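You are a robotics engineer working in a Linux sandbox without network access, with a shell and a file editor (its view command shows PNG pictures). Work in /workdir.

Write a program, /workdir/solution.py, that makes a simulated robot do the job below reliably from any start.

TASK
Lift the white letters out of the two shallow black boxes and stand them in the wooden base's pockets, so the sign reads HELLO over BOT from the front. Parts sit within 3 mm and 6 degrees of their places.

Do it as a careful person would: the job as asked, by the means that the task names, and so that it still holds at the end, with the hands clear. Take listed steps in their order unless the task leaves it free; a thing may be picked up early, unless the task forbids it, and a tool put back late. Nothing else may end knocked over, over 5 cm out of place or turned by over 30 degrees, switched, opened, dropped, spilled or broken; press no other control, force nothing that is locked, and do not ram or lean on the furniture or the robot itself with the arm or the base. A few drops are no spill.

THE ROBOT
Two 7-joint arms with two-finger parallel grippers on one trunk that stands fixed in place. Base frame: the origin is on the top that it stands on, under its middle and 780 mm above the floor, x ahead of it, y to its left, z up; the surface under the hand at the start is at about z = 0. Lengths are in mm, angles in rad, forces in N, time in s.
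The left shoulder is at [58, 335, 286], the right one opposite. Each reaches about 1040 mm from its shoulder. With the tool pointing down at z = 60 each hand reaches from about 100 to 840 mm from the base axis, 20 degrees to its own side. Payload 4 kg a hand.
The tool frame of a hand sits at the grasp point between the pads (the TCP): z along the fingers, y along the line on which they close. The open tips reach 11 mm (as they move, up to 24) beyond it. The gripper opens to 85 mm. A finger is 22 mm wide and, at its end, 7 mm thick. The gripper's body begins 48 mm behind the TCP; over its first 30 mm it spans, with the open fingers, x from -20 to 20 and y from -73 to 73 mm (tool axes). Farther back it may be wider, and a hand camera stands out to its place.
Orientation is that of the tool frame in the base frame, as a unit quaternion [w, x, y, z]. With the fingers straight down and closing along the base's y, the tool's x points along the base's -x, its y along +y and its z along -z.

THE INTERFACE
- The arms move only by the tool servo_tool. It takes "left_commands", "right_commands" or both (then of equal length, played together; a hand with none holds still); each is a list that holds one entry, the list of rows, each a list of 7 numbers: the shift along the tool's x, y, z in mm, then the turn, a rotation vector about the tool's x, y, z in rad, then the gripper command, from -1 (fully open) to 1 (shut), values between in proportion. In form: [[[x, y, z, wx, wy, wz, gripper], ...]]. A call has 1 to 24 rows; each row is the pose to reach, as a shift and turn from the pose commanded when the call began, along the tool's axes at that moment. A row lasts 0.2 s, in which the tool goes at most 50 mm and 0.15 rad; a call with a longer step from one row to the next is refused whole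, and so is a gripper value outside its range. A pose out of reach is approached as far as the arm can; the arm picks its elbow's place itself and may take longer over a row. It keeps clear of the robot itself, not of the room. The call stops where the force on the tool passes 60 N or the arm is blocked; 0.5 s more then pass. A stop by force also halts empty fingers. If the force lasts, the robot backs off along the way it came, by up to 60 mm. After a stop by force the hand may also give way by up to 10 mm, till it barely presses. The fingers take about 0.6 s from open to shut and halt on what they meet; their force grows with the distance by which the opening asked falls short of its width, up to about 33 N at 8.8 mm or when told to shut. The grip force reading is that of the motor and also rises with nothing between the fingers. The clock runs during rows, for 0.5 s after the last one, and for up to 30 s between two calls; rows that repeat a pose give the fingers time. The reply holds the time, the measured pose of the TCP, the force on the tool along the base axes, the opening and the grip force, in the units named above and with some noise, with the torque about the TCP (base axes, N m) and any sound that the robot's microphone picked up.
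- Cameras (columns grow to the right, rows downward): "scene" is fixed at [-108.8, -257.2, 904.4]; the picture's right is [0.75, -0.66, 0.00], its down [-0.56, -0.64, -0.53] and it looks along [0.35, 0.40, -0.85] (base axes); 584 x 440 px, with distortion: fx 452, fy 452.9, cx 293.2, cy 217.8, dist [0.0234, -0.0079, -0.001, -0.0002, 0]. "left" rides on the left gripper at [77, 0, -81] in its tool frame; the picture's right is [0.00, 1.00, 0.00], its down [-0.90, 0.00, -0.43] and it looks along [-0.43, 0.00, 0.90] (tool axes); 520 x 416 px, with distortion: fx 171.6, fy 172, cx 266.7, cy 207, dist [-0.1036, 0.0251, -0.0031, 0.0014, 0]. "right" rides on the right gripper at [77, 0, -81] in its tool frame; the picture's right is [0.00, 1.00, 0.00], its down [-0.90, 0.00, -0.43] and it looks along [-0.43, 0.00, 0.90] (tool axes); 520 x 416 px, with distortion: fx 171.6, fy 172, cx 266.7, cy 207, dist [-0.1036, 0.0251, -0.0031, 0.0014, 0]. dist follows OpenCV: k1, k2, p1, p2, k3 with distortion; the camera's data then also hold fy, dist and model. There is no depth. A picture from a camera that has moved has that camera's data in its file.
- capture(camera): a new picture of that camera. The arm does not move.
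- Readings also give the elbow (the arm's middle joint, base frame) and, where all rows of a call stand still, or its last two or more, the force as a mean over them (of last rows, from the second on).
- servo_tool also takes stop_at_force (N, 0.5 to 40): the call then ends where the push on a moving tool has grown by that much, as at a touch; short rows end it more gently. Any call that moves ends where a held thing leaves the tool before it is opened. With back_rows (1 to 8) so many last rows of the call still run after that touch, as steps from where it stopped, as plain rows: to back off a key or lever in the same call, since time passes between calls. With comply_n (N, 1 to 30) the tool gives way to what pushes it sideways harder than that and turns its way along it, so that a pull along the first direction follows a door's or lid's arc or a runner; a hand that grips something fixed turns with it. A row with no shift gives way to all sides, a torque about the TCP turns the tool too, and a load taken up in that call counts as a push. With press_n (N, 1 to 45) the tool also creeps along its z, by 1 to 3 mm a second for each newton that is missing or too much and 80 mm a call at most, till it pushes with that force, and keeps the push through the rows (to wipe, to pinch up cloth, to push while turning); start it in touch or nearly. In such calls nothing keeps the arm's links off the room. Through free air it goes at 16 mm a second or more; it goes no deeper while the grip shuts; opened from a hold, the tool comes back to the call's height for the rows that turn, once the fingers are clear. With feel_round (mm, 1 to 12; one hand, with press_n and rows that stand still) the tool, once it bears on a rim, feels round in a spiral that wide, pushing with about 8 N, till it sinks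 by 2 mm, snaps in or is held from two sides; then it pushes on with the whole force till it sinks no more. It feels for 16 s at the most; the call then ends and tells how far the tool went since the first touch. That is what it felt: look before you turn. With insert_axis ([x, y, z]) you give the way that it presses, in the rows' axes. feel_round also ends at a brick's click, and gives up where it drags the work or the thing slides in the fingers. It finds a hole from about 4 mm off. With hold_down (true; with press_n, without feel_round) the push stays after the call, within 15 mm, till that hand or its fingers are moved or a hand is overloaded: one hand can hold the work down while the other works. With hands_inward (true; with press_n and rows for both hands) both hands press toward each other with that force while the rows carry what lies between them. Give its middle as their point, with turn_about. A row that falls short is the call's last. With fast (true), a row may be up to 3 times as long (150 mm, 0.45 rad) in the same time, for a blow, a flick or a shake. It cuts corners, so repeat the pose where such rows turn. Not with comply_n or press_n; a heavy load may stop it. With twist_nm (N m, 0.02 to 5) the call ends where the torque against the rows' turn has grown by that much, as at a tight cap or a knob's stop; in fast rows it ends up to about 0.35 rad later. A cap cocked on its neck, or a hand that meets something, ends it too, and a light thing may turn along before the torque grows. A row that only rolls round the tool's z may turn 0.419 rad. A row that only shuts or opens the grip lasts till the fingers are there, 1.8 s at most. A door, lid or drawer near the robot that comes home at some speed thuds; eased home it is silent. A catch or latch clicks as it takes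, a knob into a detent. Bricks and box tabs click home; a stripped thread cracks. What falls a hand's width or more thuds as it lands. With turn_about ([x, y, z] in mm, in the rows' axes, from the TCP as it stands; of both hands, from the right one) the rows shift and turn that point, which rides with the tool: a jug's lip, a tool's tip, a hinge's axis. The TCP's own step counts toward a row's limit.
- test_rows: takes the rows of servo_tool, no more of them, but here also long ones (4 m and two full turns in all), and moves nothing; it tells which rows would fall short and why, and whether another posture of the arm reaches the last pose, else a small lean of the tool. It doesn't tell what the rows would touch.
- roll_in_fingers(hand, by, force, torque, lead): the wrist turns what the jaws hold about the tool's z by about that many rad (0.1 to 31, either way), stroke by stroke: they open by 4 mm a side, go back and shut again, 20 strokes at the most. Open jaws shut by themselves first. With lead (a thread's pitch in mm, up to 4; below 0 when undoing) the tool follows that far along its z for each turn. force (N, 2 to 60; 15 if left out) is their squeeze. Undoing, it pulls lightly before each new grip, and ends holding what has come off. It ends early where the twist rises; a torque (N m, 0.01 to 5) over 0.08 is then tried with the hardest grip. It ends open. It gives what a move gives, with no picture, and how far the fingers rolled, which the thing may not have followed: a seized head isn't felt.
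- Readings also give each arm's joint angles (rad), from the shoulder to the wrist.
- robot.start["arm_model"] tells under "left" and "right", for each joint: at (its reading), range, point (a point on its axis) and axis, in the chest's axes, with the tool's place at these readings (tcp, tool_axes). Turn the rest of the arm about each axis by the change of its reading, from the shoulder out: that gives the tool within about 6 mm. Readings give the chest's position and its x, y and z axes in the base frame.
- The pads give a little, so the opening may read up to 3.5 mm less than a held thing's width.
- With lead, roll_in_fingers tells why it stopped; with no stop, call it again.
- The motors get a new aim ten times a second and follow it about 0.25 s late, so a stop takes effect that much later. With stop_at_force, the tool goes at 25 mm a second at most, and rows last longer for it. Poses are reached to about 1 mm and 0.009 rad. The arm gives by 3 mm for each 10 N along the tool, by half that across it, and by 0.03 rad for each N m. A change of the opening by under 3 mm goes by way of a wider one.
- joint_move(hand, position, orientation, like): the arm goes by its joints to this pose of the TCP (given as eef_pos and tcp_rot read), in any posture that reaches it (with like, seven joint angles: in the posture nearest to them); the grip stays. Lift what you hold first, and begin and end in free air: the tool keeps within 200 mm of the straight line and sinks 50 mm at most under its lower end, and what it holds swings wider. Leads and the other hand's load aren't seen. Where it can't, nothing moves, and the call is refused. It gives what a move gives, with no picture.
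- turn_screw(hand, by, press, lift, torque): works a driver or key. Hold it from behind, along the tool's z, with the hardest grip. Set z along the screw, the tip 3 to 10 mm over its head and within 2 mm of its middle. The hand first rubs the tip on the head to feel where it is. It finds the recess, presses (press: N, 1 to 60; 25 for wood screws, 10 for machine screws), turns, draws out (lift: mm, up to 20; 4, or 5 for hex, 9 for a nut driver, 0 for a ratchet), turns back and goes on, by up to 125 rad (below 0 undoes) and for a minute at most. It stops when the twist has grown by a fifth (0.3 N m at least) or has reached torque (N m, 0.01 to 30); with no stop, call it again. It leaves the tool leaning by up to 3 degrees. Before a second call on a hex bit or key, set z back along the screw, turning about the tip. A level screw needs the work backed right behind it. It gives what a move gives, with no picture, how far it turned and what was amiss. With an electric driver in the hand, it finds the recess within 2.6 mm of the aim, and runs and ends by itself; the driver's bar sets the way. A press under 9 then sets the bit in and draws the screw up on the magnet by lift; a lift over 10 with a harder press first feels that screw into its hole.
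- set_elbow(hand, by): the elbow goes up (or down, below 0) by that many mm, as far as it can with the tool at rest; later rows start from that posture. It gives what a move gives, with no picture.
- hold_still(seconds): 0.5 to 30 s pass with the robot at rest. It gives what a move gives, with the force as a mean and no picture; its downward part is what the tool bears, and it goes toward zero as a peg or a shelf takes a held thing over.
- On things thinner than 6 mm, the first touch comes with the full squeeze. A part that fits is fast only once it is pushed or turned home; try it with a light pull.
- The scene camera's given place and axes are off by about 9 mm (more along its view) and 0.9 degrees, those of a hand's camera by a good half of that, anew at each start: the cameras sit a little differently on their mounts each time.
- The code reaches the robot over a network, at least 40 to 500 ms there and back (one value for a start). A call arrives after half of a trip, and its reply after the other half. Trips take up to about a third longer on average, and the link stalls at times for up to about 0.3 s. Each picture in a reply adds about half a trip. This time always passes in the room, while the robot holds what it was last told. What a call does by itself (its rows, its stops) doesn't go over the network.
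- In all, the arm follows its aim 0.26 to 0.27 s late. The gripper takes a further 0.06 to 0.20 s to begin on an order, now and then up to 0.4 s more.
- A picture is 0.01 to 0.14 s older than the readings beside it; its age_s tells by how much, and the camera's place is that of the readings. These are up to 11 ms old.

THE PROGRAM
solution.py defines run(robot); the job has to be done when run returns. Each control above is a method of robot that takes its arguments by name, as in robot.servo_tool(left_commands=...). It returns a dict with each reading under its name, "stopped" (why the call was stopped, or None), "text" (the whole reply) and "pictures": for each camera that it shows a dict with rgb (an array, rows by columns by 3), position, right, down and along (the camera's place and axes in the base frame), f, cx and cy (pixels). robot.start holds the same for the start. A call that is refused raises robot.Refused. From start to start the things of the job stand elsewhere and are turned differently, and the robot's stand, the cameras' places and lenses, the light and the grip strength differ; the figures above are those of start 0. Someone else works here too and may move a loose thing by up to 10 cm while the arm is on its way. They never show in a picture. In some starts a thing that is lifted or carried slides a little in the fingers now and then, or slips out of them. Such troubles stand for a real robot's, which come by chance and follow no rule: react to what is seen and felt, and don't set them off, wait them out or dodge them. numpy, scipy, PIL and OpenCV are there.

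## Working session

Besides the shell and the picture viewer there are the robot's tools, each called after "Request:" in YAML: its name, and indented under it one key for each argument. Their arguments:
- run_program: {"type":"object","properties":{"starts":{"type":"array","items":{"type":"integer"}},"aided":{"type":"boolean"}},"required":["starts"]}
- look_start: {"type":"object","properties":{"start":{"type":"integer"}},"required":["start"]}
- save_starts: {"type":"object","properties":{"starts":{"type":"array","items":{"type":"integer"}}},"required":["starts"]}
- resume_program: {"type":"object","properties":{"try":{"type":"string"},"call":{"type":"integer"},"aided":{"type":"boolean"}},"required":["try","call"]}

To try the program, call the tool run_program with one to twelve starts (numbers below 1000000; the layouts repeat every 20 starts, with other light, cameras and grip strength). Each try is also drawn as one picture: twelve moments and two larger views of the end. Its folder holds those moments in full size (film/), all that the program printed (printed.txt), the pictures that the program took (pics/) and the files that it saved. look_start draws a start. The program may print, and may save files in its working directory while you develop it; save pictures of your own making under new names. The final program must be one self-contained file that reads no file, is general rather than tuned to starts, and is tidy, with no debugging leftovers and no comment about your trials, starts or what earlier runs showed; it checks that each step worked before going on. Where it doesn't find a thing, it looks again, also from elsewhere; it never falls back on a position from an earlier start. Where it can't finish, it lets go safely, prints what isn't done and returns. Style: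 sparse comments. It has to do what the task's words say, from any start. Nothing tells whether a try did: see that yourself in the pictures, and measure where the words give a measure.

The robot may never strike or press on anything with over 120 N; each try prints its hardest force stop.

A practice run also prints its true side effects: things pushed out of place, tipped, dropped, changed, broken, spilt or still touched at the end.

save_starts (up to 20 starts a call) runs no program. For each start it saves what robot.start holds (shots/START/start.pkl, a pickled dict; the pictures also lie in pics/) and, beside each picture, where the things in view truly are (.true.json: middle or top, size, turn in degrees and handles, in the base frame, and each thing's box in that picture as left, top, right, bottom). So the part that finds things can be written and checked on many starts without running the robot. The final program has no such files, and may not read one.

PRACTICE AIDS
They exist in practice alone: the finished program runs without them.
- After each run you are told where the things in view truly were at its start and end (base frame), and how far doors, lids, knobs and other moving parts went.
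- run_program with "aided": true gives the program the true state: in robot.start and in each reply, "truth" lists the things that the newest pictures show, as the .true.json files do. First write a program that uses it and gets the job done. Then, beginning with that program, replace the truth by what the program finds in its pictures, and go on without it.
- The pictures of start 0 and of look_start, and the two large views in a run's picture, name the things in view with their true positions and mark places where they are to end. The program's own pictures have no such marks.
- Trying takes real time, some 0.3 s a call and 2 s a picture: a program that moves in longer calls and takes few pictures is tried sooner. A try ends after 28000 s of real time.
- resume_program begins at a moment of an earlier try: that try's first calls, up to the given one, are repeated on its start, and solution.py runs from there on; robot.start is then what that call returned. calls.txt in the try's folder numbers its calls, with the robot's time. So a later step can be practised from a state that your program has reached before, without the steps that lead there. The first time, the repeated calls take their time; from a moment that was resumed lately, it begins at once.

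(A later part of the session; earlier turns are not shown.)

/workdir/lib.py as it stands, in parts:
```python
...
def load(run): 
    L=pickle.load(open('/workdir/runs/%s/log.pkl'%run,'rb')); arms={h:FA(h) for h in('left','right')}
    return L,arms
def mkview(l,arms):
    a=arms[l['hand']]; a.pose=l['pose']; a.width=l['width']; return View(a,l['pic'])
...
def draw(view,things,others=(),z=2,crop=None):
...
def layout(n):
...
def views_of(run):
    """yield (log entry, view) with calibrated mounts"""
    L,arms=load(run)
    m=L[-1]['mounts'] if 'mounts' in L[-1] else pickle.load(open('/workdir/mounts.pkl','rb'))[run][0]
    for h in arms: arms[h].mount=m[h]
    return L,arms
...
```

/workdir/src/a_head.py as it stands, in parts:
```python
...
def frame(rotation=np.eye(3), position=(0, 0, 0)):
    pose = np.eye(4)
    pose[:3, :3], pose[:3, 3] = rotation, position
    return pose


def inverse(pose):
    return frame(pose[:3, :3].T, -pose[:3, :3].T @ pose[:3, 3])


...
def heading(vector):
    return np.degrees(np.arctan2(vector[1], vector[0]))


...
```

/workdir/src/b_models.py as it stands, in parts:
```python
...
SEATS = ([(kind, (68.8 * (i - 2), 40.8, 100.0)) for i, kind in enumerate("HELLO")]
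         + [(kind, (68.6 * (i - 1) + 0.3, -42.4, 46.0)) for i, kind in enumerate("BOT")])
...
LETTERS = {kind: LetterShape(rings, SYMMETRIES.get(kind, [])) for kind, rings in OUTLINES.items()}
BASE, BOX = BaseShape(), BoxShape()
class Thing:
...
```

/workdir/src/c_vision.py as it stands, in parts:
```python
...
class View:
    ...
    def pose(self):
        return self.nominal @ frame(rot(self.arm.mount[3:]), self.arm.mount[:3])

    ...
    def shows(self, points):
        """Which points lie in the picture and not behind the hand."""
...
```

View /workdir/runs/011_start415/film.png

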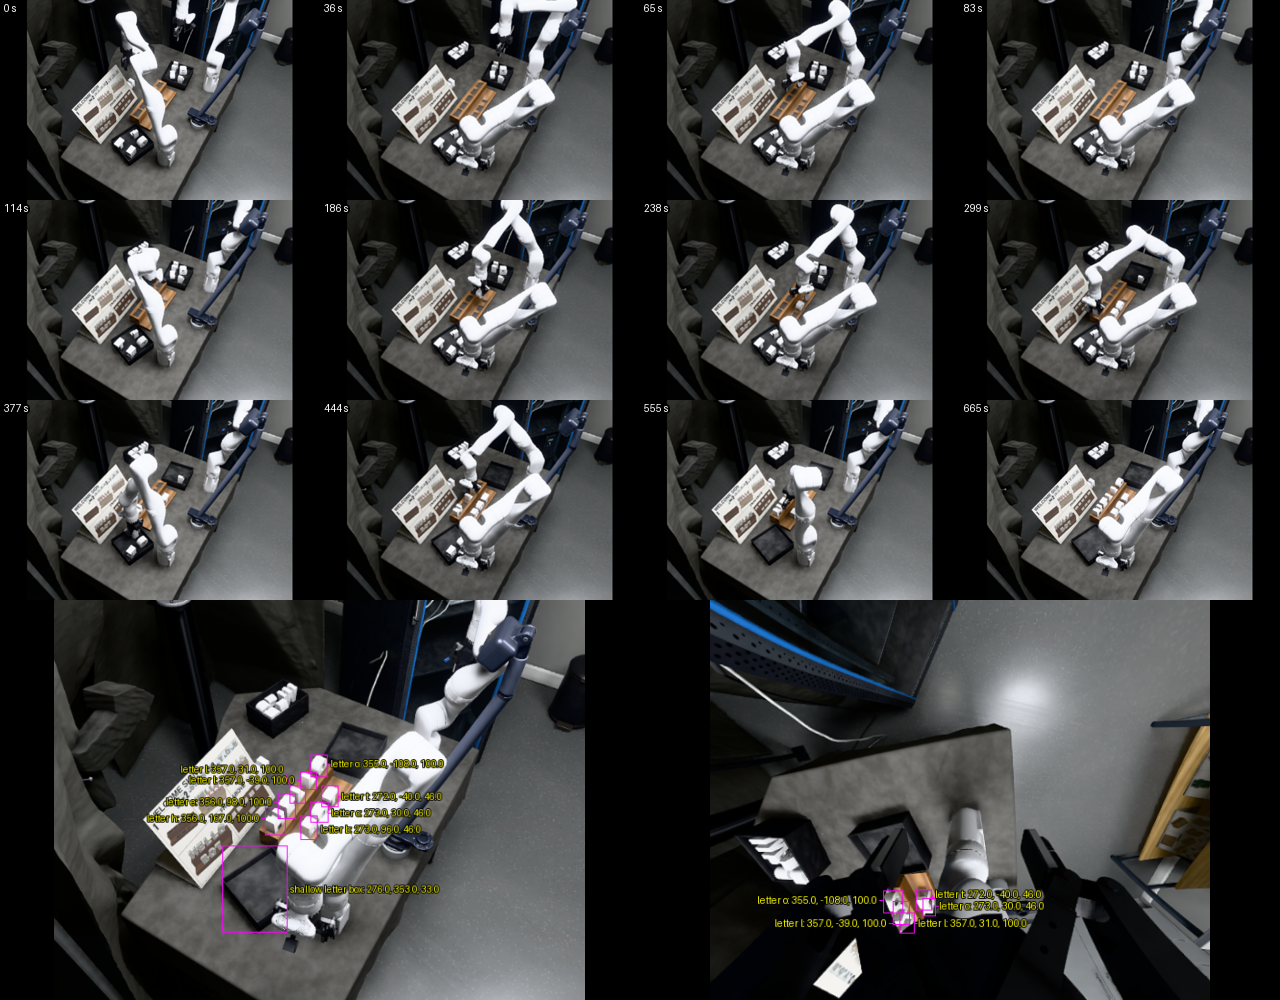

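```bash
cd /workdir; ls runs/011_start415; grep -n -v -E '^[0-9]+ t.* (move<travel|move<park|move<use|swing)' runs/011_start415/trace.txt | cut -c1-230 | sed -n 1,140p
```

```text
calls.txt
film
film.png
log.pkl
pics
printed.txt
solution.py
trace.txt
1:1 t1 l servo_tool<move<overview<survey [455.8  59.8 379.8] w85 F[-0.6 -0.4 -0.4] J[ 0.4  0.4 -0.4  1.1  0.1  1.6  2.4] 
2:2 t2 r servo_tool<move<overview<survey [ 327.5 -322.6  380.2] w86 F[ 0.4  0.3 -0.5] J[ 1.6 -0.4  1.   1.8  0.4  1.6  2.5] 
3:3 t12 l joint_move<swing<overview<survey [260.  229.6 340.3] w85 F[-0.3 -1.   0.8] J[ 0.4 -0.2 -0.   1.9  0.   1.4 -0.5] 
4:5 t22 r joint_move<swing<overview<survey [ 260.4 -230.4  339.8] w86 F[ 0.1 -0.4  0.1] J[ 0.5 -0.2  0.   1.9  0.   1.4 -0.5] 
5:7 t31 l servo_tool<move<travel<park<use [260.5 330.7 320.1] w85 F[ 0.   0.  -0.4] J[ 0.4 -0.3  0.3  2.   0.1  1.4 -0.1] 
6:8 t36 l servo_tool<move<park<use<look [ 25.3 526.8 340.4] w85 F[ 0.2  0.4 -0.6] J[-0.4 -0.5  0.7  2.   0.3  1.6 -0.7] 
7:9 t40 r servo_tool<move<travel<look<look_round [ 309.4 -307.4  195.9] w86 F[-0.1  0.9 -0.5] J[ 0.2  0.1  0.3  2.2 -0.2  1.  -1. ] 
8:11 t44 r servo_tool<move<travel<look<look_round [ 323.5 -284.3  195.8] w86 F[ 0.4 -0.2  0. ] J[ 0.2  0.2  0.1  2.1 -0.   1.1  0. ] 
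9:13 t49 r servo_tool<move<travel<look<look_round [ 303.2 -267.4  196.2] w86 F[ 0.4  0.7 -0.8] J[ 0.3  0.1 -0.2  2.2  0.2  0.9  1. ] 
10:15 t54 r servo_tool<move<travel<look<look_at_base [283.3  29.4 179.8] w86 F[-0.4  0.3 -0.8] J[ 0.9  0.4 -0.1  1.8  0.   1.  -1.1] 
11:17 t59 r servo_tool<move<travel<look<look_at_base [309.1   2.8 180.9] w86 F[ 0.4 -0.4  0.5] J[ 0.6  0.4 -0.5  1.8  0.2  1.   0.4] 
12:19 t62 r servo_tool<move<travel<look<look_at_base [333.5  15.6 181.3] w86 F[ 0.2  0.4 -1.5] J[ 0.4  0.6 -0.7  1.7  0.4  1.   1.3] 
13:20 t65 r joint_move<swing<straighten<travel<look<look_at_base<survey [333.4  15.7 191.9] w86 F[-0.7  0.   0.2] J[ 0.9  0.4 -0.   1.7  0.   1.   1.7] 
14:21 t66 r servo_tool<move<travel<look<look_at_base [332.7  15.3 180.9] w86 F[-0.4  1.1  0.9] J[ 0.9  0.4 -0.1  1.7  0.   1.   1.7] 
15:23 t72 r servo_tool<move<travel<park<use [ 266.  -300.1  306.9] w86 F[-1.1  0.6  0. ] J[ 0.6 -0.3  0.3  2.1  0.1  1.3 -0.1] 
16:24 t74 r servo_tool<move<travel<park<use [ 259.1 -329.2  320.5] w86 F[ 0.2  0.7 -0.8] J[ 0.5 -0.3  0.4  2.   0.1  1.4 -0.2] 
17:25 t76 r joint_move<swing<straighten<travel<park<use<look [ 258.9 -328.7  325.8] w86 F[0.4 1.4 0.8] J[ 0.  -0.3  0.   2.   0.   1.4 -0. ] 
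18:26 t78 r servo_tool<move<travel<park<use [ 259.7 -330.3  320.2] w86 F[-0.3 -0.1 -0.1] J[ 0.  -0.3  0.   2.   0.   1.4 -0. ] 
19:27 t83 r servo_tool<move<park<use<look [  25.1 -528.3  340.3] w86 F[-0.3 -0.1  0.1] J[-0.7 -0.4  0.6  2.   0.2  1.5 -0.4] 
20:28 t88 l servo_tool<move<use<look<look_round [260.1 330.3 320. ] w85 F[-0.2  0.  -0.3] J[ 0.3 -0.3  0.2  2.   0.1  1.4 -0.1] 
21:29 t92 l servo_tool<move<travel<look<look_round [273.7 369.9 195.1] w85 F[-0.8 -0.2 -0.1] J[-0.  -0.   0.4  2.3 -0.2  0.9 -1. ] 
22:31 t97 l servo_tool<move<travel<look<look_round [292.4 351.2 195. ] w85 F[-0.9  0.2  0. ] J[ 0.1  0.1  0.2  2.2 -0.   1.   0. ] 
23:33 t101 l servo_tool<move<travel<look<look_round [277.2 330.8 194.9] w85 F[ 0.5 -0.1  1. ] J[0.2 0.  0.  2.3 0.2 0.9 1. ] 
24:35 t106 l servo_tool<move<travel<look<look_at_base [282.7  27.9 181. ] w85 F[-0.6  0.7 -0.5] J[ 0.9  0.3 -0.1  1.9  0.   0.9 -1. ] 
25:37 t110 l servo_tool<move<travel<look<look_at_base [310.2  56.9 181. ] w85 F[ 0.4  0.1 -0.2] J[ 0.5  0.3 -0.4  1.9  0.2  0.9  0.6] 
26:39 t114 l servo_tool<move<travel<look<look_at_base [333.   43.2 181.3] w85 F[ 0.1  0.9 -0.7] J[ 0.3  0.4 -0.7  1.9  0.3  1.   1.5] 
27:40 t117 l joint_move<swing<straighten<travel<look<look_at_base<survey [333.   43.6 189.6] w85 F[-0.1  0.3 -0.6] J[ 0.8  0.3 -0.   1.9  0.   1.   1.8] 
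28:41 t118 l servo_tool<move<travel<look<look_at_base [333.5  43.1 180.6] w85 F[-0.9  1.4  0.3] J[ 0.8  0.4 -0.   1.9  0.   0.9  1.8] 
29:   found [('H', [349.0, -329.0, 66.0], 0.79, 0), ('O', [327.0, -247.0, 67.0], 0.85, 0), ('B', [279.0, -330.0, 66.0], 0.76, 0), ('L', [258.0, -253.0, 66.0], 0.74, 1)] missing ['E', 'L', 'O', 'T']
30:   found [('H', [349.0, -329.0, 66.0], 0.79, 0), ('O', [327.0, -247.0, 67.0], 0.85, 0), ('B', [279.0, -330.0, 66.0], 0.76, 0), ('L', [258.0, -253.0, 66.0], 0.74, 1), ('T', [330.0, 408.0, 66.0], 0.83, 0), ('L', [300.0, 297.0, 66
31:   == right O [ 326.6 -246.9   66.5] -> 6 [273.   28.8  46. ] grasp [-0.  0. 14.] 34 lean 0.0
32:43 t154 l servo_tool<move<travel<park<use [265.  304.  307.2] w85 F[-0.2  0.6  0.4] J[ 0.5 -0.3  0.3  2.1  0.1  1.3 -0. ] 
33:44 t156 l servo_tool<move<travel<park<use [259.3 330.6 319.1] w85 F[-0.2  0.2  0.3] J[ 0.4 -0.3  0.3  2.   0.1  1.4 -0.2] 
34:45 t161 l servo_tool<move<park<use<pick [ 24.4 526.9 339. ] w85 F[ 0.3 -0.1  0. ] J[-0.4 -0.5  0.8  2.   0.4  1.6 -0.7] 
35:46 t166 r servo_tool<move<use<pick [ 259.5 -330.5  319.7] w86 F[ 0.1 -1.1 -0.3] J[-0.  -0.3 -0.   2.   0.   1.4  0. ] 
36:47 t169 r servo_tool<move<travel<pick [ 326.8 -245.5  140.6] w45 F[-0.1 -1.  -0.1] J[ 0.1  0.2 -0.2  2.3  0.1  0.7 -1.4] 
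37:48 t170 r servo_tool<move<travel<pick [ 326.  -246.3  134.9] w45 F[-0.8 -0.3  0.5] J[ 0.1  0.2 -0.2  2.3  0.1  0.6 -1.4] 
38:50 t175 r servo_tool<creep<pick [ 327.4 -247.    81.7] w45 F[ 0.4  0.4 -0.1] J[ 0.2  0.4 -0.2  2.3  0.1  0.4 -1.5] 
39:52 t177 r servo_tool<grip<pick [ 327.5 -247.    81.8] w34 F[ 0.   0.6 -0.9] J[ 0.2  0.4 -0.2  2.3  0.1  0.4 -1.5] 
40:53 t179 r servo_tool<move [ 326.5 -246.7  182. ] w34 F[ 0.2  0.1 -0.9] J[ 0.1  0.1 -0.2  2.2  0.   0.8 -1.3] 
41:   hold [-1.  0. 15.] 0.1
42:55 t186 r servo_tool<move<travel<put [276.4  15.2 180.8] w34 F[0.8 0.9 0.4] J[ 0.5  0.5 -0.8  1.8  0.4  1.   0. ] 
43:56 t187 r servo_tool<move<travel<put [273.2  30.4 181.4] w34 F[ 0.2 -0.7  0.3] J[ 0.5  0.5 -0.8  1.8  0.4  1.   0.1] 
44:57 t188 r servo_tool<move<straighten<travel<put [273.5  30.5 195. ] w34 F[-0.6 -0.1  0.7] J[ 0.5  0.5 -0.8  1.7  0.4  1.1  0.1] 
45:58 t192 r joint_move<swing<straighten<travel<put [273.8  30.7 195.2] w34 F[-0.4 -0.5 -0.7] J[ 1.   0.4 -0.   1.8  0.   1.   0.5] 
46:59 t194 r servo_tool<move<travel<put [272.8  30.7  98.4] w34 F[-0.3  0.3 -0.6] J[ 1.   0.5 -0.   1.9  0.   0.7  0.5] 
47:   hold [-1.  0. 15.] 0.2
48:61 t197 r servo_tool<creep<insert<put [272.3  29.4  73.7] w34 F[ 0.6 -0.3 -0.3] J[ 1.   0.6 -0.   1.9  0.   0.6  0.5] 
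49:62 t199 r servo_tool<creep<insert<put [272.8  28.8  62. ] w34 F[-1.9 -1.3  0.8] J[ 1.   0.6 -0.   1.9  0.   0.6  0.5] ["stopped in row 6 (right hand): the force on the tool changed by as much as was asked; the commanded pose no
50:   hold [-1.  0. 15.] 0.1
51:64 t201 r servo_tool<grip<let_go<put [273.5  29.2  61.8] w41 F[-0.8  0.2 -0.8] J[ 1.   0.6 -0.   1.9  0.   0.6  0.5] 
52:65 t203 r servo_tool<move<let_go<put [273.7  28.7 116.7] w41 F[-0.2  0.1  0.1] J[ 1.   0.5 -0.1  1.9  0.   0.8  0.5] 
53:   recheck O [272.9  28.7  48.6] None True
54:67 t205 r servo_tool<move<free_hand [274.   29.  117.8] w41 F[-0.4  1.  -0.6] J[ 1.   0.5 -0.1  1.9  0.   0.8  0.5] 
55:   review [273.7  28.7 116.7]
56:   base was [315.4  29.   -0. ] -90.16
57:68 t209 r servo_tool<move<travel<look<look_at_base [288.2  30.8 181.3] w85 F[-0.7  0.3 -0.3] J[ 1.3  0.4  0.4  1.8 -0.2  1.  -0.8] 
58:70 t214 r servo_tool<move<travel<look<look_at_base [315.2   1.9 181. ] w85 F[ 0.3  0.2 -0.2] J[ 0.9  0.4 -0.   1.8  0.   0.9  0.6] 
59:72 t218 r servo_tool<move<travel<look<look_at_base [339.5  15.8 181.1] w85 F[-1.   0.3  0.5] J[ 0.7  0.5 -0.3  1.7  0.1  1.   1.6] 
60:   base [315.4  29.   -0. ] -90.16
61:74 t225 r servo_tool<move<travel<look<look_round [303.8  20.3 191.9] w85 F[0.2 0.3 0.7] J[ 1.1  0.5  0.3  1.6 -0.2  1.2 -0.4] 
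62:75 t228 r servo_tool<move<travel<look<look_round [292.3  22.  195.7] w85 F[ 0.2 -0.9  0.6] J[ 1.1  0.4  0.4  1.7 -0.4  1.1 -1. ] 
63:77 t233 r servo_tool<move<travel<look<look_round [282.9  46.  195.1] w85 F[-0.1 -0.1 -0.2] J[ 1.1  0.5  0.1  1.5 -0.1  1.3  0. ] 
64:79 t237 r servo_tool<move<travel<look<look_round [259.2  41.9 195.4] w85 F[-0.6  0.4 -0.6] J[ 1.1  0.4 -0.2  1.7  0.3  1.1  1. ] 
65:   recheck O [273.   25.9  46. ] 6 True
66:   found [('H', [349.0, -329.0, 66.0], 0.79, 0), ('B', [279.0, -330.0, 66.0], 0.76, 0), ('L', [258.0, -253.0, 66.0], 0.74, 1), ('T', [330.0, 408.0, 66.0], 0.83, 0), ('L', [300.0, 297.0, 66.0], 0.8, 0), ('E', [242.0, 414.0, 66.0
67:   == right B [ 279.  -329.7   66.1] -> 5 [273.2  97.4  45.9] grasp [-3.6  0.  17.8] 34 lean 5.0
68:81 t245 r servo_tool<move<travel<pick [ 282.7 -328.   141.8] w45 F[ 0.9 -0.2  0.2] J[ 0.4  0.1  0.4  2.4 -0.   0.7  0.5] 
69:82 t246 r servo_tool<move<travel<pick [ 282.7 -328.2  137. ] w45 F[ 1.3 -0.1  0.1] J[ 0.4  0.2  0.4  2.4 -0.   0.7  0.5] 
70:84 t250 r servo_tool<creep<pick [ 283.1 -328.3   84.1] w45 F[ 0.3 -0.6  0.3] J[ 0.3  0.3  0.4  2.5 -0.2  0.5  0.6] 
71:86 t253 r servo_tool<grip<pick [ 283.3 -328.3   84.3] w34 F[ 0.5 -0.3  0.7] J[ 0.3  0.3  0.4  2.5 -0.2  0.5  0.6] 
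72:87 t255 r servo_tool<move [ 283.7 -328.4  185.5] w34 F[0.  0.4 0.3] J[0.5 0.  0.4 2.3 0.  0.9 0.4] 
73:   hold [-2.1  0.  18.1] 0.4
74:89 t260 r servo_tool<move<travel<put [273.5 100.5 184. ] w34 F[-0.2 -0.3 -0.4] J[ 1.1  0.6 -0.1  1.5  0.1  1.2  0.4] 
75:90 t262 r servo_tool<move<travel<put [272.2 102.3 100.9] w34 F[ 0.7  0.3 -0.2] J[ 1.1  0.7 -0.1  1.6  0.1  1.   0.4] 
76:   hold [-2.1  0.  18.1] 0.3
77:92 t266 r servo_tool<creep<insert<put [273.4 101.4  75.9] w34 F[ 0.4  0.  -0.6] J[ 1.1  0.7 -0.1  1.6  0.1  0.9  0.4] 
78:93 t268 r servo_tool<creep<insert<put [273.  101.3  64.5] w34 F[-1.1  0.3  1.3] J[ 1.1  0.8 -0.1  1.6  0.1  0.9  0.4] ["stopped in row 6 (right hand): the force on the tool changed by as much as was asked; the commanded pose no
79:   hold [-2.1  0.  18.1] 0.3
80:95 t271 r servo_tool<grip<let_go<put [273.4 100.3  64.5] w42 F[-0.6  1.  -0.5] J[ 1.1  0.7 -0.1  1.6  0.1  0.9  0.4] 
81:96 t273 r servo_tool<move<let_go<put [273.5 100.3 118.1] w42 F[-0.3  0.4 -0.8] J[ 1.1  0.7 -0.1  1.6  0.1  1.   0.4] 
82:   recheck B [273.1  96.9  45.9] 5 True
83:   == right H [ 348.8 -328.7   66.3] -> 0 [356.6 166.5  99.9] grasp [14.  0.  6.] 34 lean 0.0
84:98 t278 r servo_tool<move<travel<pick [ 346.8 -315.4  140.1] w46 F[0.1 0.6 0.1] J[ 0.1  0.2  0.   2.3 -0.   0.7  1.7] 
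85:99 t279 r servo_tool<move<travel<pick [ 347.7 -315.1  134.4] w46 F[ 0.2 -0.2  0.2] J[ 0.1  0.2  0.   2.3 -0.   0.6  1.7] 
86:101 t284 r servo_tool<creep<pick [ 347.2 -315.4   72.2] w46 F[-0.2  1.2  0.1] J[ 0.1  0.4  0.   2.3 -0.   0.4  1.7] 
87:103 t286 r servo_tool<grip<pick [ 347.5 -315.3   72.4] w34 F[0.4 0.2 0.5] J[ 0.1  0.4  0.   2.3 -0.   0.4  1.7] 
88:104 t288 r servo_tool<move [ 346.2 -315.6  171.5] w34 F[-0.1  0.5 -0.5] J[ 0.   0.1 -0.   2.2  0.   0.8  1.7] 
89:   hold [-13.    0.    5.6] 0.7
90:106 t294 r servo_tool<move<travel<put [356.6 179.4 170.2] w34 F[ 0.6 -0.4  0. ] J[ 1.   0.8 -0.1  1.2  0.1  1.2  0.5] 
91:107 t296 r servo_tool<move<travel<put [356.9 179.6 143.7] w34 F[-0.1 -0.7 -0.8] J[ 1.   0.8 -0.1  1.2  0.1  1.1  0.5] 
92:   hold [-13.    0.    5.6] 0.2
93:109 t299 r servo_tool<creep<insert<put [357.1 179.5 118.4] w34 F[-0.2 -0.3 -0.8] J[ 1.   0.8 -0.1  1.2  0.1  1.1  0.5] 
94:110 t301 r servo_tool<creep<insert<put [356.4 180.3 106.4] w34 F[ 0.7 -0.2  0.2] J[ 1.   0.8 -0.1  1.2  0.1  1.1  0.5] ["stopped in row 7 (right hand): the force on the tool changed by as much as was asked; the commanded pose n
95:   hold [-13.    0.    5.6] 0.1
96:112 t304 r servo_tool<grip<let_go<put [356.5 180.3 106.4] w41 F[-0.6 -0.1 -0.9] J[ 1.   0.8 -0.1  1.2  0.1  1.1  0.5] 
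97:113 t306 r servo_tool<move<let_go<put [356.5 180.2 170.9] w41 F[-0.2  0.1 -0.2] J[ 1.   0.8 -0.1  1.2  0.1  1.2  0.5] 
98:   recheck H [356.5 167.5  99.9] 0 True
99:   == left T [329.7 407.8  65.8] -> 7 [272.8 -39.8  46. ] grasp [ 8.  0. 14.] 34 lean 0.0
100:115 t312 r servo_tool<move<travel<park<use [ 259.9 -329.5  320.1] w41 F[-0.9  0.2  0.3] J[ 0.6 -0.3  0.4  2.   0.1  1.4 -0.2] 
101:116 t314 r joint_move<swing<straighten<travel<park<use<pick [ 259.3 -329.4  326.2] w41 F[-0.9 -0.3  0.2] J[ 0.  -0.3  0.   2.   0.   1.4 -0. ] 
102:117 t315 r servo_tool<move<travel<park<use [ 260.6 -330.2  319.6] w41 F[0.  0.9 0.4] J[ 0.  -0.3  0.   2.   0.   1.4 -0. ] 
103:118 t320 r servo_tool<move<park<use<pick [  24.7 -527.   339.7] w85 F[-0.2 -0.4 -0.7] J[-0.7 -0.4  0.6  2.   0.2  1.5 -0.4] 
104:119 t326 l servo_tool<move<use<pick [257.5 330.4 319.6] w85 F[-0.4  0.3 -0.5] J[ 0.4 -0.3  0.3  2.   0.1  1.4 -0.1] 
105:120 t330 l servo_tool<move<travel<pick [329.2 399.2 174.7] w45 F[-0.3 -0.6  0.5] J[ 0.1  0.1  0.4  2.2 -0.1  0.8 -1.1] 
106:121 t331 l servo_tool<move<travel<pick [328.9 400.1 135.4] w45 F[-0.3  0.2  0.3] J[ 0.1  0.2  0.4  2.3 -0.1  0.7 -1.1] 
107:123 t336 l servo_tool<creep<pick [327.8 398.5  80.8] w45 F[ 0.4 -0.2  0.3] J[ 0.   0.4  0.3  2.4 -0.3  0.4 -0.9] 
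108:125 t338 l servo_tool<grip<pick [328.4 398.9  80.3] w34 F[0.6 0.2 0.2] J[ 0.   0.4  0.3  2.4 -0.3  0.4 -0.9] 
109:126 t340 l servo_tool<move [326.9 398.6 214.2] w34 F[-0.1 -0.7 -0.8] J[ 0.2  0.   0.4  2.1 -0.   1.  -1.2] 
110:   hold [ 9.4  0.  13.8] 0.8
111:128 t347 l servo_tool<move<travel<put [284.8  66.1 213.5] w34 F[0.3 0.5 0.3] J[ 0.8  0.2 -0.1  2.   0.   1.  -0. ] 
112:129 t350 l servo_tool<move<travel<put [272.5 -31.4 214.1] w34 F[ 1.1  0.4 -0.3] J[ 0.8  0.4 -0.3  1.7  0.1  1.1  0.4] 
113:130 t352 l servo_tool<move<travel<put [272.2 -30.8  97.7] w34 F[ 0.7  0.  -0.2] J[ 0.9  0.6 -0.3  1.9  0.2  0.7  0.3] 
114:   hold [ 9.4  0.  13.8] 0.1
115:132 t355 l servo_tool<creep<insert<put [272.6 -29.9  72.1] w34 F[-0.1 -1.3 -0.1] J[ 0.9  0.6 -0.2  1.9  0.2  0.6  0.3] 
116:133 t357 l servo_tool<creep<insert<put [273.1 -29.6  66.6] w34 F[-0.7  0.1  1.2] J[ 0.9  0.6 -0.2  1.9  0.2  0.6  0.3] ["stopped in row 5 (left hand): the force on the tool changed by as much as was asked; the commanded pose n
117:134 t358 l servo_tool<press_down<insert<put [272.2 -29.5  59.3] w34 F[-2.6  4.4 13.2] J[ 0.9  0.6 -0.2  1.9  0.2  0.6  0.3] 
118:   hold [ 9.4  0.  13.8] 0.2
119:136 t362 l servo_tool<grip<let_go<put [272.3 -29.4  59.5] w41 F[-0.5  0.3  0. ] J[ 0.9  0.6 -0.2  1.9  0.2  0.6  0.3] 
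120:137 t364 l servo_tool<move<let_go<put [271.3 -31.2 113.4] w41 F[ 0.2  0.3 -0.5] J[ 0.8  0.5 -0.3  1.9  0.2  0.8  0.3] 
121:   recheck T [272.8 -41.1  46. ] 7 True
122:   == left L [300.  297.2  66. ] -> 2 [356.2  28.9 100. ] grasp [-9.4  0.   6.8] 34 lean 5.0
123:139 t369 l servo_tool<move<travel<pick [290.8 302.4 174.2] w45 F[ 0.1  0.5 -0.3] J[0.3 0.1 0.1 2.3 0.  0.9 0.2] 
124:140 t370 l servo_tool<move<travel<pick [290.3 300.8 168.6] w45 F[ 1.1 -0.7  0.7] J[0.3 0.1 0.1 2.3 0.  0.8 0.2] 
125:142 t377 l servo_tool<creep<pick [291.5 299.8  79.3] w45 F[0.5 0.3 0. ] J[ 0.2  0.4  0.1  2.4 -0.   0.5  0.2] 
126:143 t378 l servo_tool<creep<pick [292.  300.5  73.5] w45 F[-0.5  0.3 -0.3] J[ 0.2  0.4  0.1  2.4 -0.   0.4  0.2] 
127:145 t381 l servo_tool<grip<pick [292.1 300.5  73.5] w34 F[ 0.6 -0.4  1.1] J[ 0.2  0.4  0.1  2.4 -0.   0.4  0.2] 
128:146 t383 l servo_tool<move [291.5 299.9 205.5] w34 F[-0.1 -0.3  0.1] J[0.3 0.  0.1 2.2 0.  1.  0.2] 
129:   hold [9.3 0.  5.7] 0.0
130:148 t388 l servo_tool<move<travel<put [356.6  38.6 205.5] w34 F[-0.4  0.1 -0.1] J[ 0.7  0.4 -0.2  1.7  0.2  1.1  0.6] 
131:149 t389 l servo_tool<move<travel<put [355.7  38.9 144.7] w34 F[ 0.7 -0.4 -0.5] J[ 0.7  0.5 -0.2  1.8  0.2  0.9  0.6] 
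132:   hold [9.3 0.  5.7] 0.2
133:151 t393 l servo_tool<creep<insert<put [357.6  37.6 119.2] w34 F[-0.3 -0.5  0.2] J[ 0.7  0.5 -0.2  1.8  0.2  0.9  0.6] 
134:152 t394 l servo_tool<creep<insert<put [357.2  37.4 114.2] w34 F[-0.1  0.2 -0.1] J[ 0.7  0.6 -0.2  1.8  0.2  0.9  0.6] ["stopped in row 5 (left hand): the force on the tool changed by as much as was asked; the commanded pose n
135:153 t396 l servo_tool<press_down<insert<put [356.9  38.2 108.1] w34 F[-3.3  0.5 -0.1] J[ 0.7  0.6 -0.2  1.8  0.2  0.8  0.6] 
136:   hold [9.3 0.  5.7] 0.3
137:155 t399 l servo_tool<grip<let_go<put [357.7  38.2 108.9] w41 F[ 0.5 -0.6  0.1] J[ 0.7  0.6 -0.2  1.8  0.2  0.8  0.6] 
138:156 t401 l servo_tool<move<let_go<put [358.2  37.2 172. ] w41 F[ 0.1  0.1 -0.2] J[ 0.7  0.5 -0.2  1.7  0.2  1.   0.6] 
139:   recheck L [357.   28.8 100. ] 2 True
140:   == right L [ 257.8 -252.6   66. ] -> 3 [356.  -39.9 100.1] grasp [-7.6  0.   8.8] 34 lean 10.0
```

```bash
cd /workdir && cat fin.py; grep -E "recheck" runs/011_start415/trace.txt | tail -9; cat > b1.py <<'E'
from lib import *
import sys
for d in sorted(glob.glob('runs/009_*')+glob.glob('runs/010_*')+glob.glob('runs/011_*')):
    try: L=pickle.load(open(d+'/log.pkl','rb'))
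    except Exception as e: print(d,e); continue
    n=int(d.split('start')[1]); sc=layout(n%20)
    l=[l for l in L if 'confirm' in l['tag'] or 'pick' in l['tag']][0]
    e=inverse(sc.base.pose)@l['base']
    print(d,e[:2,3],round(heading(e[:3,0]),2),{k:np.r_[v[:3],np.degrees(v[3:])] for k,v in l['mounts'].items()})
E
python b1.py
```

```text
import sys
from lib import *
for run in sys.argv[1:]:
    L=pickle.load(open(run+'/log.pkl','rb')); T={}
    for l in L[-6:]:
        for t in l['truth'] or []: T[t['name'],round(t['centre'][0]/30),round(t['centre'][1]/30)]=t
    B=[t for l in L for t in l['truth'] if t['name']=='stepped sign base']; b=B[-1]
    P=frame(rz(b['yaw']),[*b['centre'][:2],0]); out=[]
    for t in T.values():
        if t['size'][1]==34 and t['name'][-1] in 'helobt':
            p=apply(inverse(P),t['centre']); s=min(range(8),key=lambda s:np.linalg.norm(p-SEATS[s][1]))
            out.append((s,'%s%s t%s'%(SEATS[s][0],(p-SEATS[s][1]).round(1)[:2],t['tilt'])))
    est=apply(inverse(P),L[-1]['base'][:3,3])
    print(run[-3:],b['centre'][:2],b['yaw'],'est',est[:2].round(1),round(heading(L[-1]['base'][:3,0])-b['yaw'],2),' '.join(o for _,o in sorted(out)))
print(t)
   recheck O [273.   29.4  46. ] 6 True
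   recheck B [273.3  95.6  45.9] 5 True
   recheck H [357.2 166.8  99.9] 0 True
   recheck T [272.4 -40.8  46. ] 7 True
   recheck L [356.9  29.8 100. ] 2 True
   recheck L [356.7 -40.2 100.1] 3 True
   recheck E [356.8  97.5 100. ] 1 True
   recheck O [ 355.4 -109.4  100.1] 4 True
   recheck O [272.8  29.5  46. ] 6 True
runs/009_start301 [ 0.77 -0.48] 0.14 {'left': array([ 0.97, -0.28, -3.12, -0.03, -0.15,  0.17]), 'right': array([ 3.34, -0.96, -8.2 ,  0.08,  0.37, -0.23])}
runs/009_start302 [-0.01 -0.02] -0.06 {'left': array([ 1.85,  0.36,  4.89,  0.24, -0.02, -0.25]), 'right': array([-3.27,  5.25,  1.41,  0.05,  0.6 ,  0.57])}
runs/009_start304 [ 0.43 -0.4 ] -0.31 {'left': array([ 3.02,  0.95, -4.98, -0.16,  0.35,  0.3 ]), 'right': array([ 0.36, -3.26, -2.4 , -0.09,  0.36,  0.04])}
runs/009_start305 [ 0.11 -0.43] -0.19 {'left': array([ 5.05,  1.04, -0.16, -0.23,  0.49, -0.24]), 'right': array([ 2.95, -2.5 , -0.05,  0.18,  0.33,  0.6 ])}
runs/009_start306 [-0.82 -0.44] -0.36 {'left': array([-2.88, -3.18, -9.33,  0.01, -0.13, -0.2 ]), 'right': array([-1.77,  4.65, 10.98, -0.17,  0.05,  0.07])}
runs/009_start308 [-0.37 -0.9 ] -0.46 {'left': array([ 2.64,  1.34,  2.16, -0.18,  0.15, -0.04]), 'right': array([ 4.06, -0.53, -3.55,  0.12, -0.26,  0.88])}
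runs/009_start309 [ 0.11 -0.36] 0.05 {'left': array([ 2.99,  2.44,  3.68, -0.34, -0.97, -0.24]), 'right': array([-0.18,  1.63, -5.73, -0.7 ,  0.29,  0.  ])}
runs/009_start311 [0.04 0.69] -0.13 {'left': array([-3.32,  2.62,  2.59,  0.42, -0.19, -0.28]), 'right': array([ 1.63,  9.23, -1.47, -0.29, -0.27,  0.37])}
runs/010_start312 [0.73 0.2 ] -0.18 {'left': array([-1.47, -1.13, -7.9 , -0.01, -0.28,  0.06]), 'right': array([-1.47,  1.97,  4.64, -0.31,  0.27,  0.35])}
runs/010_start313 [-0.34 -0.16] 0.2 {'left': array([ 3.86,  5.88,  4.45,  0.25, -0.21, -0.38]), 'right': array([-4.4 ,  1.98,  1.67, -0.35,  0.36, -0.12])}
runs/010_start314 [-0.16 -0.14] 0.02 {'left': array([-2.93,  0.27, -6.16, -0.41,  0.15,  0.09]), 'right': array([-1.27,  0.38, -5.44, -0.25,  0.25,  0.3 ])}
runs/010_start315 [0.06 0.36] -0.52 {'left': array([-1.31,  2.68,  5.65, -0.07, -0.18,  0.01]), 'right': array([ 0.17, -3.92, -0.4 ,  0.15,  0.21, -0.04])}
runs/010_start316 [-0.18  0.47] 0.1 {'left': array([ 3.41,  3.43,  7.53,  0.04,  0.24, -0.13]), 'right': array([ 1.49, -5.44, -3.39, -0.13, -0.84, -0.1 ])}
runs/010_start317 [0.09 0.5 ] -0.26 {'left': array([ 4.67,  1.21, -1.27, -0.49, -0.08, -0.24]), 'right': array([ 2.94, -1.28, -5.  , -0.08,  0.15,  0.1 ])}
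runs/010_start318 [-0.33 -0.12] -0.11 {'left': array([-1.76, -0.21,  0.56,  0.04, -0.23,  0.45]), 'right': array([ 0.1 ,  0.03, -8.56,  0.08,  0.62, -0.1 ])}
runs/010_start319 [-0.27 -0.56] -0.04 {'left': array([ 0.56,  5.48, -0.59,  0.17, -0.54, -0.27]), 'right': array([ 4.79, -5.75, -6.18, -0.56,  0.52,  0.12])}
runs/011_start400 [0.48 0.26] -0.12 {'left': array([ 4.42,  4.66, -0.56,  0.12,  0.  ,  0.26]), 'right': array([-0.64, -1.68, -2.87,  0.39,  0.57, -0.21])}
runs/011_start402 [0.17 0.18] -0.17 {'left': array([-2.71,  3.93, -5.37, -0.15, -0.07,  0.1 ]), 'right': array([-3.79,  1.64, -0.09,  0.21, -0.01, -0.03])}
runs/011_start403 [-0.54 -0.67] -0.11 {'left': array([ 2.92, -0.65,  7.09, -0.18, -0.03, -0.5 ]), 'right': array([ 5.06,  5.34,  8.88, -0.06,  0.13,  0.51])}
runs/011_start405 [-0.65  0.3 ] -0.22 {'left': array([-4.96,  1.36, 11.16,  0.55, -0.07,  0.19]), 'right': array([-1.  , -3.84, -5.15, -0.55,  0.4 ,  0.48])}
runs/011_start408 [ 0.03 -1.21] -0.34 {'left': array([ 0.84, -1.09, 10.14,  0.41,  0.13,  0.28]), 'right': array([-3.32, -0.93,  2.42, -0.23, -0.01, -0.34])}
runs/011_start412 [-0.2  -0.66] 0.09 {'left': array([ 5.1 ,  3.77, -3.13, -0.33,  0.24, -0.18]), 'right': array([ 2.96, -1.9 ,  0.69, -0.27,  0.07,  0.4 ])}
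runs/011_start415 [1.04 0.45] -0.16 {'left': array([-0.39, -2.11, -5.92,  0.13, -0.15, -0.04]), 'right': array([ 1.6 ,  0.7 , -3.57, -0.16,  0.06, -0.14])}
runs/011_start418 [-0.27 -0.53] -0.24 {'left': array([ 6.31, -3.93,  3.58, -0.07, -0.24, -0.41]), 'right': array([-3.03, -0.12,  8.81,  0.24,  0.08,  0.43])}
```

```bash
cd /workdir && ls start0 start0/pics; cat start0/pics/000_scene.json | head -c 1500; echo; python fin.py runs/009_* runs/010_* | cut -c1-260
```

```text
start0:
pics

start0/pics:
000_left.json
000_left.png
000_right.json
000_right.png
000_scene.json
000_scene.png
{"position": [-108.8, -257.2, 904.4], "right": [0.7541, -0.6568, 0.0], "down": [-0.5582, -0.6409, -0.5269], "along": [0.3461, 0.3973, -0.8499], "f": 452.0, "cx": 293.2, "cy": 217.8, "fy": 452.9, "dist": [0.0234, -0.0079, -0.001, -0.0002, 0], "model": "radial", "age_s": 0.109}
301 [315.0, 30.0] -90.0 est [ 0.8 -0.5] 0.14 H[-0.4  0.2] t0 E[0.8 0.2] t0 L[ 1.  -0.8] t0 L[0.2 0.2] t0 O[1.4 0.2] t0 B[ 0.3 -0.6] t0 O[ 0.7 -0.6] t0 T[1.1 0.4] t0
302 [315.0, 130.0] -90.0 est [-0. -0.] -0.06 H[0.6 0.2] t0 E[-0.2  0.2] t0 L[-1.   0.2] t0 L[0.2 1.2] t0 O[0.4 0.2] t0 B[0.3 0.4] t0 O[0.7 0.4] t0 T[-0.9  0.4] t0
304 [315.0, -70.0] -90.0 est [ 0.4 -0.4] -0.31 H[0.6 0.2] t0 E[0.8 0.2] t0 L[ 0.  -0.8] t0 L[ 0.2 -0.8] t0 O[ 0.4 -0.8] t0 B[0.3 0.4] t0 O[0.7 0.4] t0 T[ 0.1 -0.6] t0
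305 [315.0, -20.0] -90.0 est [ 0.1 -0.4] -0.19 H[-0.4  1.2] t0 E[ 0.8 -0.8] t0 L[ 0.  -0.8] t0 L[1.2 0.2] t0 O[-0.6 -0.8] t0 B[ 0.3 -0.6] t0 O[-0.3 -0.6] t0 T[1.1 0.4] t0
306 [315.0, 80.0] -90.0 est [-0.8 -0.4] -0.36 H[-1.4  0.2] t0 E[-1.2  0.2] t0 L[1.  0.2] t0 L[-0.8 -0.8] t0 O[-1.6 -0.8] t0 B[-1.7  0.4] t0 O[-1.3 -0.6] t0 T[-0.9 -1.6] t0
308 [313.0, -20.0] -90.0 est [-0.1 -1.2] -0.08 H[-0.4 -1.8] t0 E[-0.2 -0.8] t0 L[ 0.  -0.8] t0 L[1.2 0.2] t0 O[0.4 0.2] t0 B[ 0.3 -1.6] t0 O[-0.3 -1.6] t0 T[ 0.1 -1.6] t0
309 [315.0, 80.0] -90.0 est [ 0.1 -0.4] 0.05 H[-0.4  0.2] t0 E[0.8 1.2] t0 L[ 1.  -0.8] t0 L[0.2 0.2] t0 O[-0.6 -0.8] t0 B[ 0.3 -0.6] t0 O[-0.3  0.4] t0 T[ 0.1 -0.6] t0
311 [315.0, 80.0] -90.0 est [0.  0.7] -0.13 H[0.6 1.2] t0 E[-1.2  1.2] t0 L[0.  1.2] t0 L[0.2 0.2] t0 O[0.4 1.2] t0 B[ 2.3 -1.6] t0 O[-2.3  0.4] t0 T[0.1 0.4] t0
312 [265.0, 30.0] -90.0 est [0.7 0.2] -0.18 H[-0.4  1.2] t0 E[0.8 0.2] t0 L[1.2 0.2] t0 O[1.4 0.2] t0 O[169.4 -28.8] t122 B[-1.7 -1.6] t0 O[ 2.7 -0.6] t0 T[1.1 0.4] t0
313 [265.0, 30.0] -90.0 est [-0.3 -0.2] 0.2 H[-175.4  -29.8] t0 H[-6.4 85.2] t137 E[0.8 0.2] t0 L[-1.   0.2] t0 L[1.2 0.2] t0 O[-0.6  0.2] t0 B[-1.7  0.4] t0 O[-0.3  0.4] t0 T[-0.9  0.4] t0
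314 [315.0, 80.0] -90.0 est [-0.2 -0.1] 0.02 H[-0.4 -0.8] t0 E[-0.2 -0.8] t0 L[0.  0.2] t0 L[1.2 0.2] t0 O[1.4 1.2] t0 B[ 0.3 -0.6] t0 O[-0.3  0.4] t0 T[-0.9  0.4] t0
315 [315.0, 30.0] -90.0 est [0.1 0.4] -0.52 H[-0.4  1.2] t0 E[-0.2  1.2] t0 L[0.  0.2] t0 L[-0.8  0.2] t0 O[ 1.4 -0.8] t180 B[-0.7  0.4] t0 O[0.7 0.4] t0 T[-0.9 -0.6] t0
316 [315.0, -20.0] -90.0 est [-0.2  0.5] 0.1 H[-0.4 -0.8] t0 E[-0.2  1.2] t0 L[0.  0.2] t0 L[1.2 0.2] t0 O[-1.6  1.2] t0 B[-0.7 -0.6] t0 O[-0.3  0.4] t0 T[0.1 0.4] t0
317 [315.0, 80.0] -90.0 est [0.1 0.5] -0.26 H[-0.4  1.2] t0 E[0.8 1.2] t0 L[1.  1.2] t0 L[0.2 1.2] t0 O[-0.6  0.2] t0 O[197.4 -35.8] t180 O[0.7 0.4] t0 T[ 0.1 -0.6] t0
318 [315.0, 30.0] -90.0 est [-0.3 -0.1] -0.11 H[-0.4  1.2] t0 E[0.8 0.2] t0 L[ 1.  -0.8] t0 L[ 0.2 -0.8] t0 O[0.4 0.2] t0 B[ 0.3 -0.6] t0 O[-0.3  0.4] t0 T[ 0.1 -0.6] t0
319 [315.0, -70.0] -90.0 est [-0.3 -0.6] -0.04 H[ 0.6 -0.8] t0 E[-0.2  0.2] t0 L[ 0.  -0.8] t0 L[ 0.2 -0.8] t0 O[0.4 0.2] t0 B[-1.7  0.4] t0 O[ 0.7 -0.6] t0 T[ 0.1 -0.6] t0
{'name': 'letter box', 'centre': [666.0, -433.0, 47.0], 'size': [221.0, 140.0, 94.0], 'yaw': -102.0, 'tilt': 0, 'foot_top_z': [0.0, 94.0]}
```

View /workdir/start0/pics/000_scene.png

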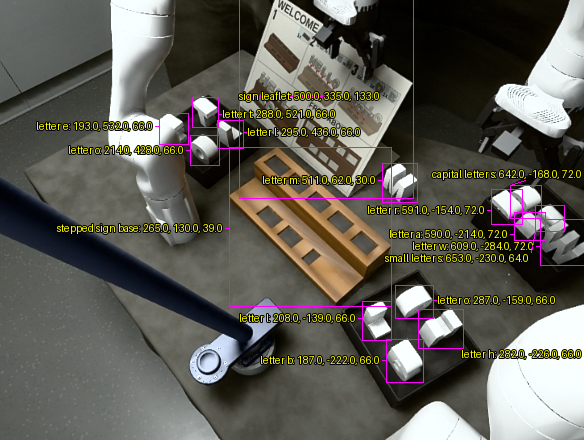

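```bash
cd /workdir && grep -n -E "==|recheck|review" runs/011_start415/trace.txt | cut -c1-150 | sed -n 1,40p; cat > o1.py <<'E'
from lib import *
L,arms=views_of('011_start415')
ims=[]
base=Thing(BASE,L[-1]['base'])
for l in L:
    if l['n'] in (66,76,78,80) or ('inspect' in l['tag'] and len(ims)<8):
        v=mkview(l,arms); pose=base.pose@frame(np.eye(3),SEATS[6][1])
        if v.shows(pose[:3,3][None])[0]:
            ims.append(draw(v,[Thing(LETTERS['O'],pose,'O')],[base],z=4,crop=(pose[:3,3],45))); print(l['n'],l['tag'])
ims=ims[:8]+[ims[0]*0]*(8-len(ims[:8]))
cv2.imwrite('o1.png',np.vstack([np.hstack(ims[:4]),np.hstack(ims[4:])])[...,::-1])
E
python o1.py
```

```text
31:   == right O [ 326.6 -246.9   66.5] -> 6 [273.   28.8  46. ] grasp [-0.  0. 14.] 34 lean 0.0
53:   recheck O [272.9  28.7  48.6] None True
55:   review [273.7  28.7 116.7]
65:   recheck O [273.   25.9  46. ] 6 True
67:   == right B [ 279.  -329.7   66.1] -> 5 [273.2  97.4  45.9] grasp [-3.6  0.  17.8] 34 lean 5.0
82:   recheck B [273.1  96.9  45.9] 5 True
83:   == right H [ 348.8 -328.7   66.3] -> 0 [356.6 166.5  99.9] grasp [14.  0.  6.] 34 lean 0.0
98:   recheck H [356.5 167.5  99.9] 0 True
99:   == left T [329.7 407.8  65.8] -> 7 [272.8 -39.8  46. ] grasp [ 8.  0. 14.] 34 lean 0.0
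121:   recheck T [272.8 -41.1  46. ] 7 True
122:   == left L [300.  297.2  66. ] -> 2 [356.2  28.9 100. ] grasp [-9.4  0.   6.8] 34 lean 5.0
139:   recheck L [357.   28.8 100. ] 2 True
140:   == right L [ 257.8 -252.6   66. ] -> 3 [356.  -39.9 100.1] grasp [-7.6  0.   8.8] 34 lean 10.0
158:   recheck L [356.9 -39.4 100.1] 3 True
159:   == left E [241.5 414.5  65.6] -> 1 [356.4  97.7 100. ] grasp [ 3.9  0.  33.8] 34 lean 10.0
178:   recheck E [356.5  97.2 100. ] 1 True
179:   == left O [223.  325.6  66.3] -> 4 [ 355.8 -108.7  100.1] grasp [-7.   0.  12.1] 34 lean 30.0
195:   recheck O [ 355.9 -107.8  100.1] 4 True
208:   recheck O [273.1  25.9  46. ] 6 True
209:   recheck B [273.4  95.7  45.9] 5 True
210:   recheck H [357.2 166.6  99.9] 0 True
211:   recheck T [272.6 -40.8  46. ] 7 True
212:   recheck L [356.9  29.8 100. ] 2 True
213:   recheck L [356.7 -40.2 100.1] 3 True
214:   recheck E [356.7  97.3 100. ] 1 True
215:   recheck O [ 355.4 -109.3  100.1] 4 True
216:   == left O [273.1  25.9  46. ] -> 6 [273.   28.8  46. ] grasp [-9.9  0.  21.2] 34 lean 5.0
232:   recheck O [273.   29.4  46. ] 6 True
240:   recheck B [273.3  95.6  45.9] 5 True
241:   recheck H [357.2 166.8  99.9] 0 True
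242:   recheck T [272.4 -40.8  46. ] 7 True
243:   recheck L [356.9  29.8 100. ] 2 True
244:   recheck L [356.7 -40.2 100.1] 3 True
245:   recheck E [356.8  97.5 100. ] 1 True
246:   recheck O [ 355.4 -109.4  100.1] 4 True
247:   recheck O [272.8  29.5  46. ] 6 True
66 put
76 look<look_round<review
78 look<look_round<review
80 look<look_round<review
223 look<inspect
225 look<inspect
227 look<inspect
232 look<inspect
```

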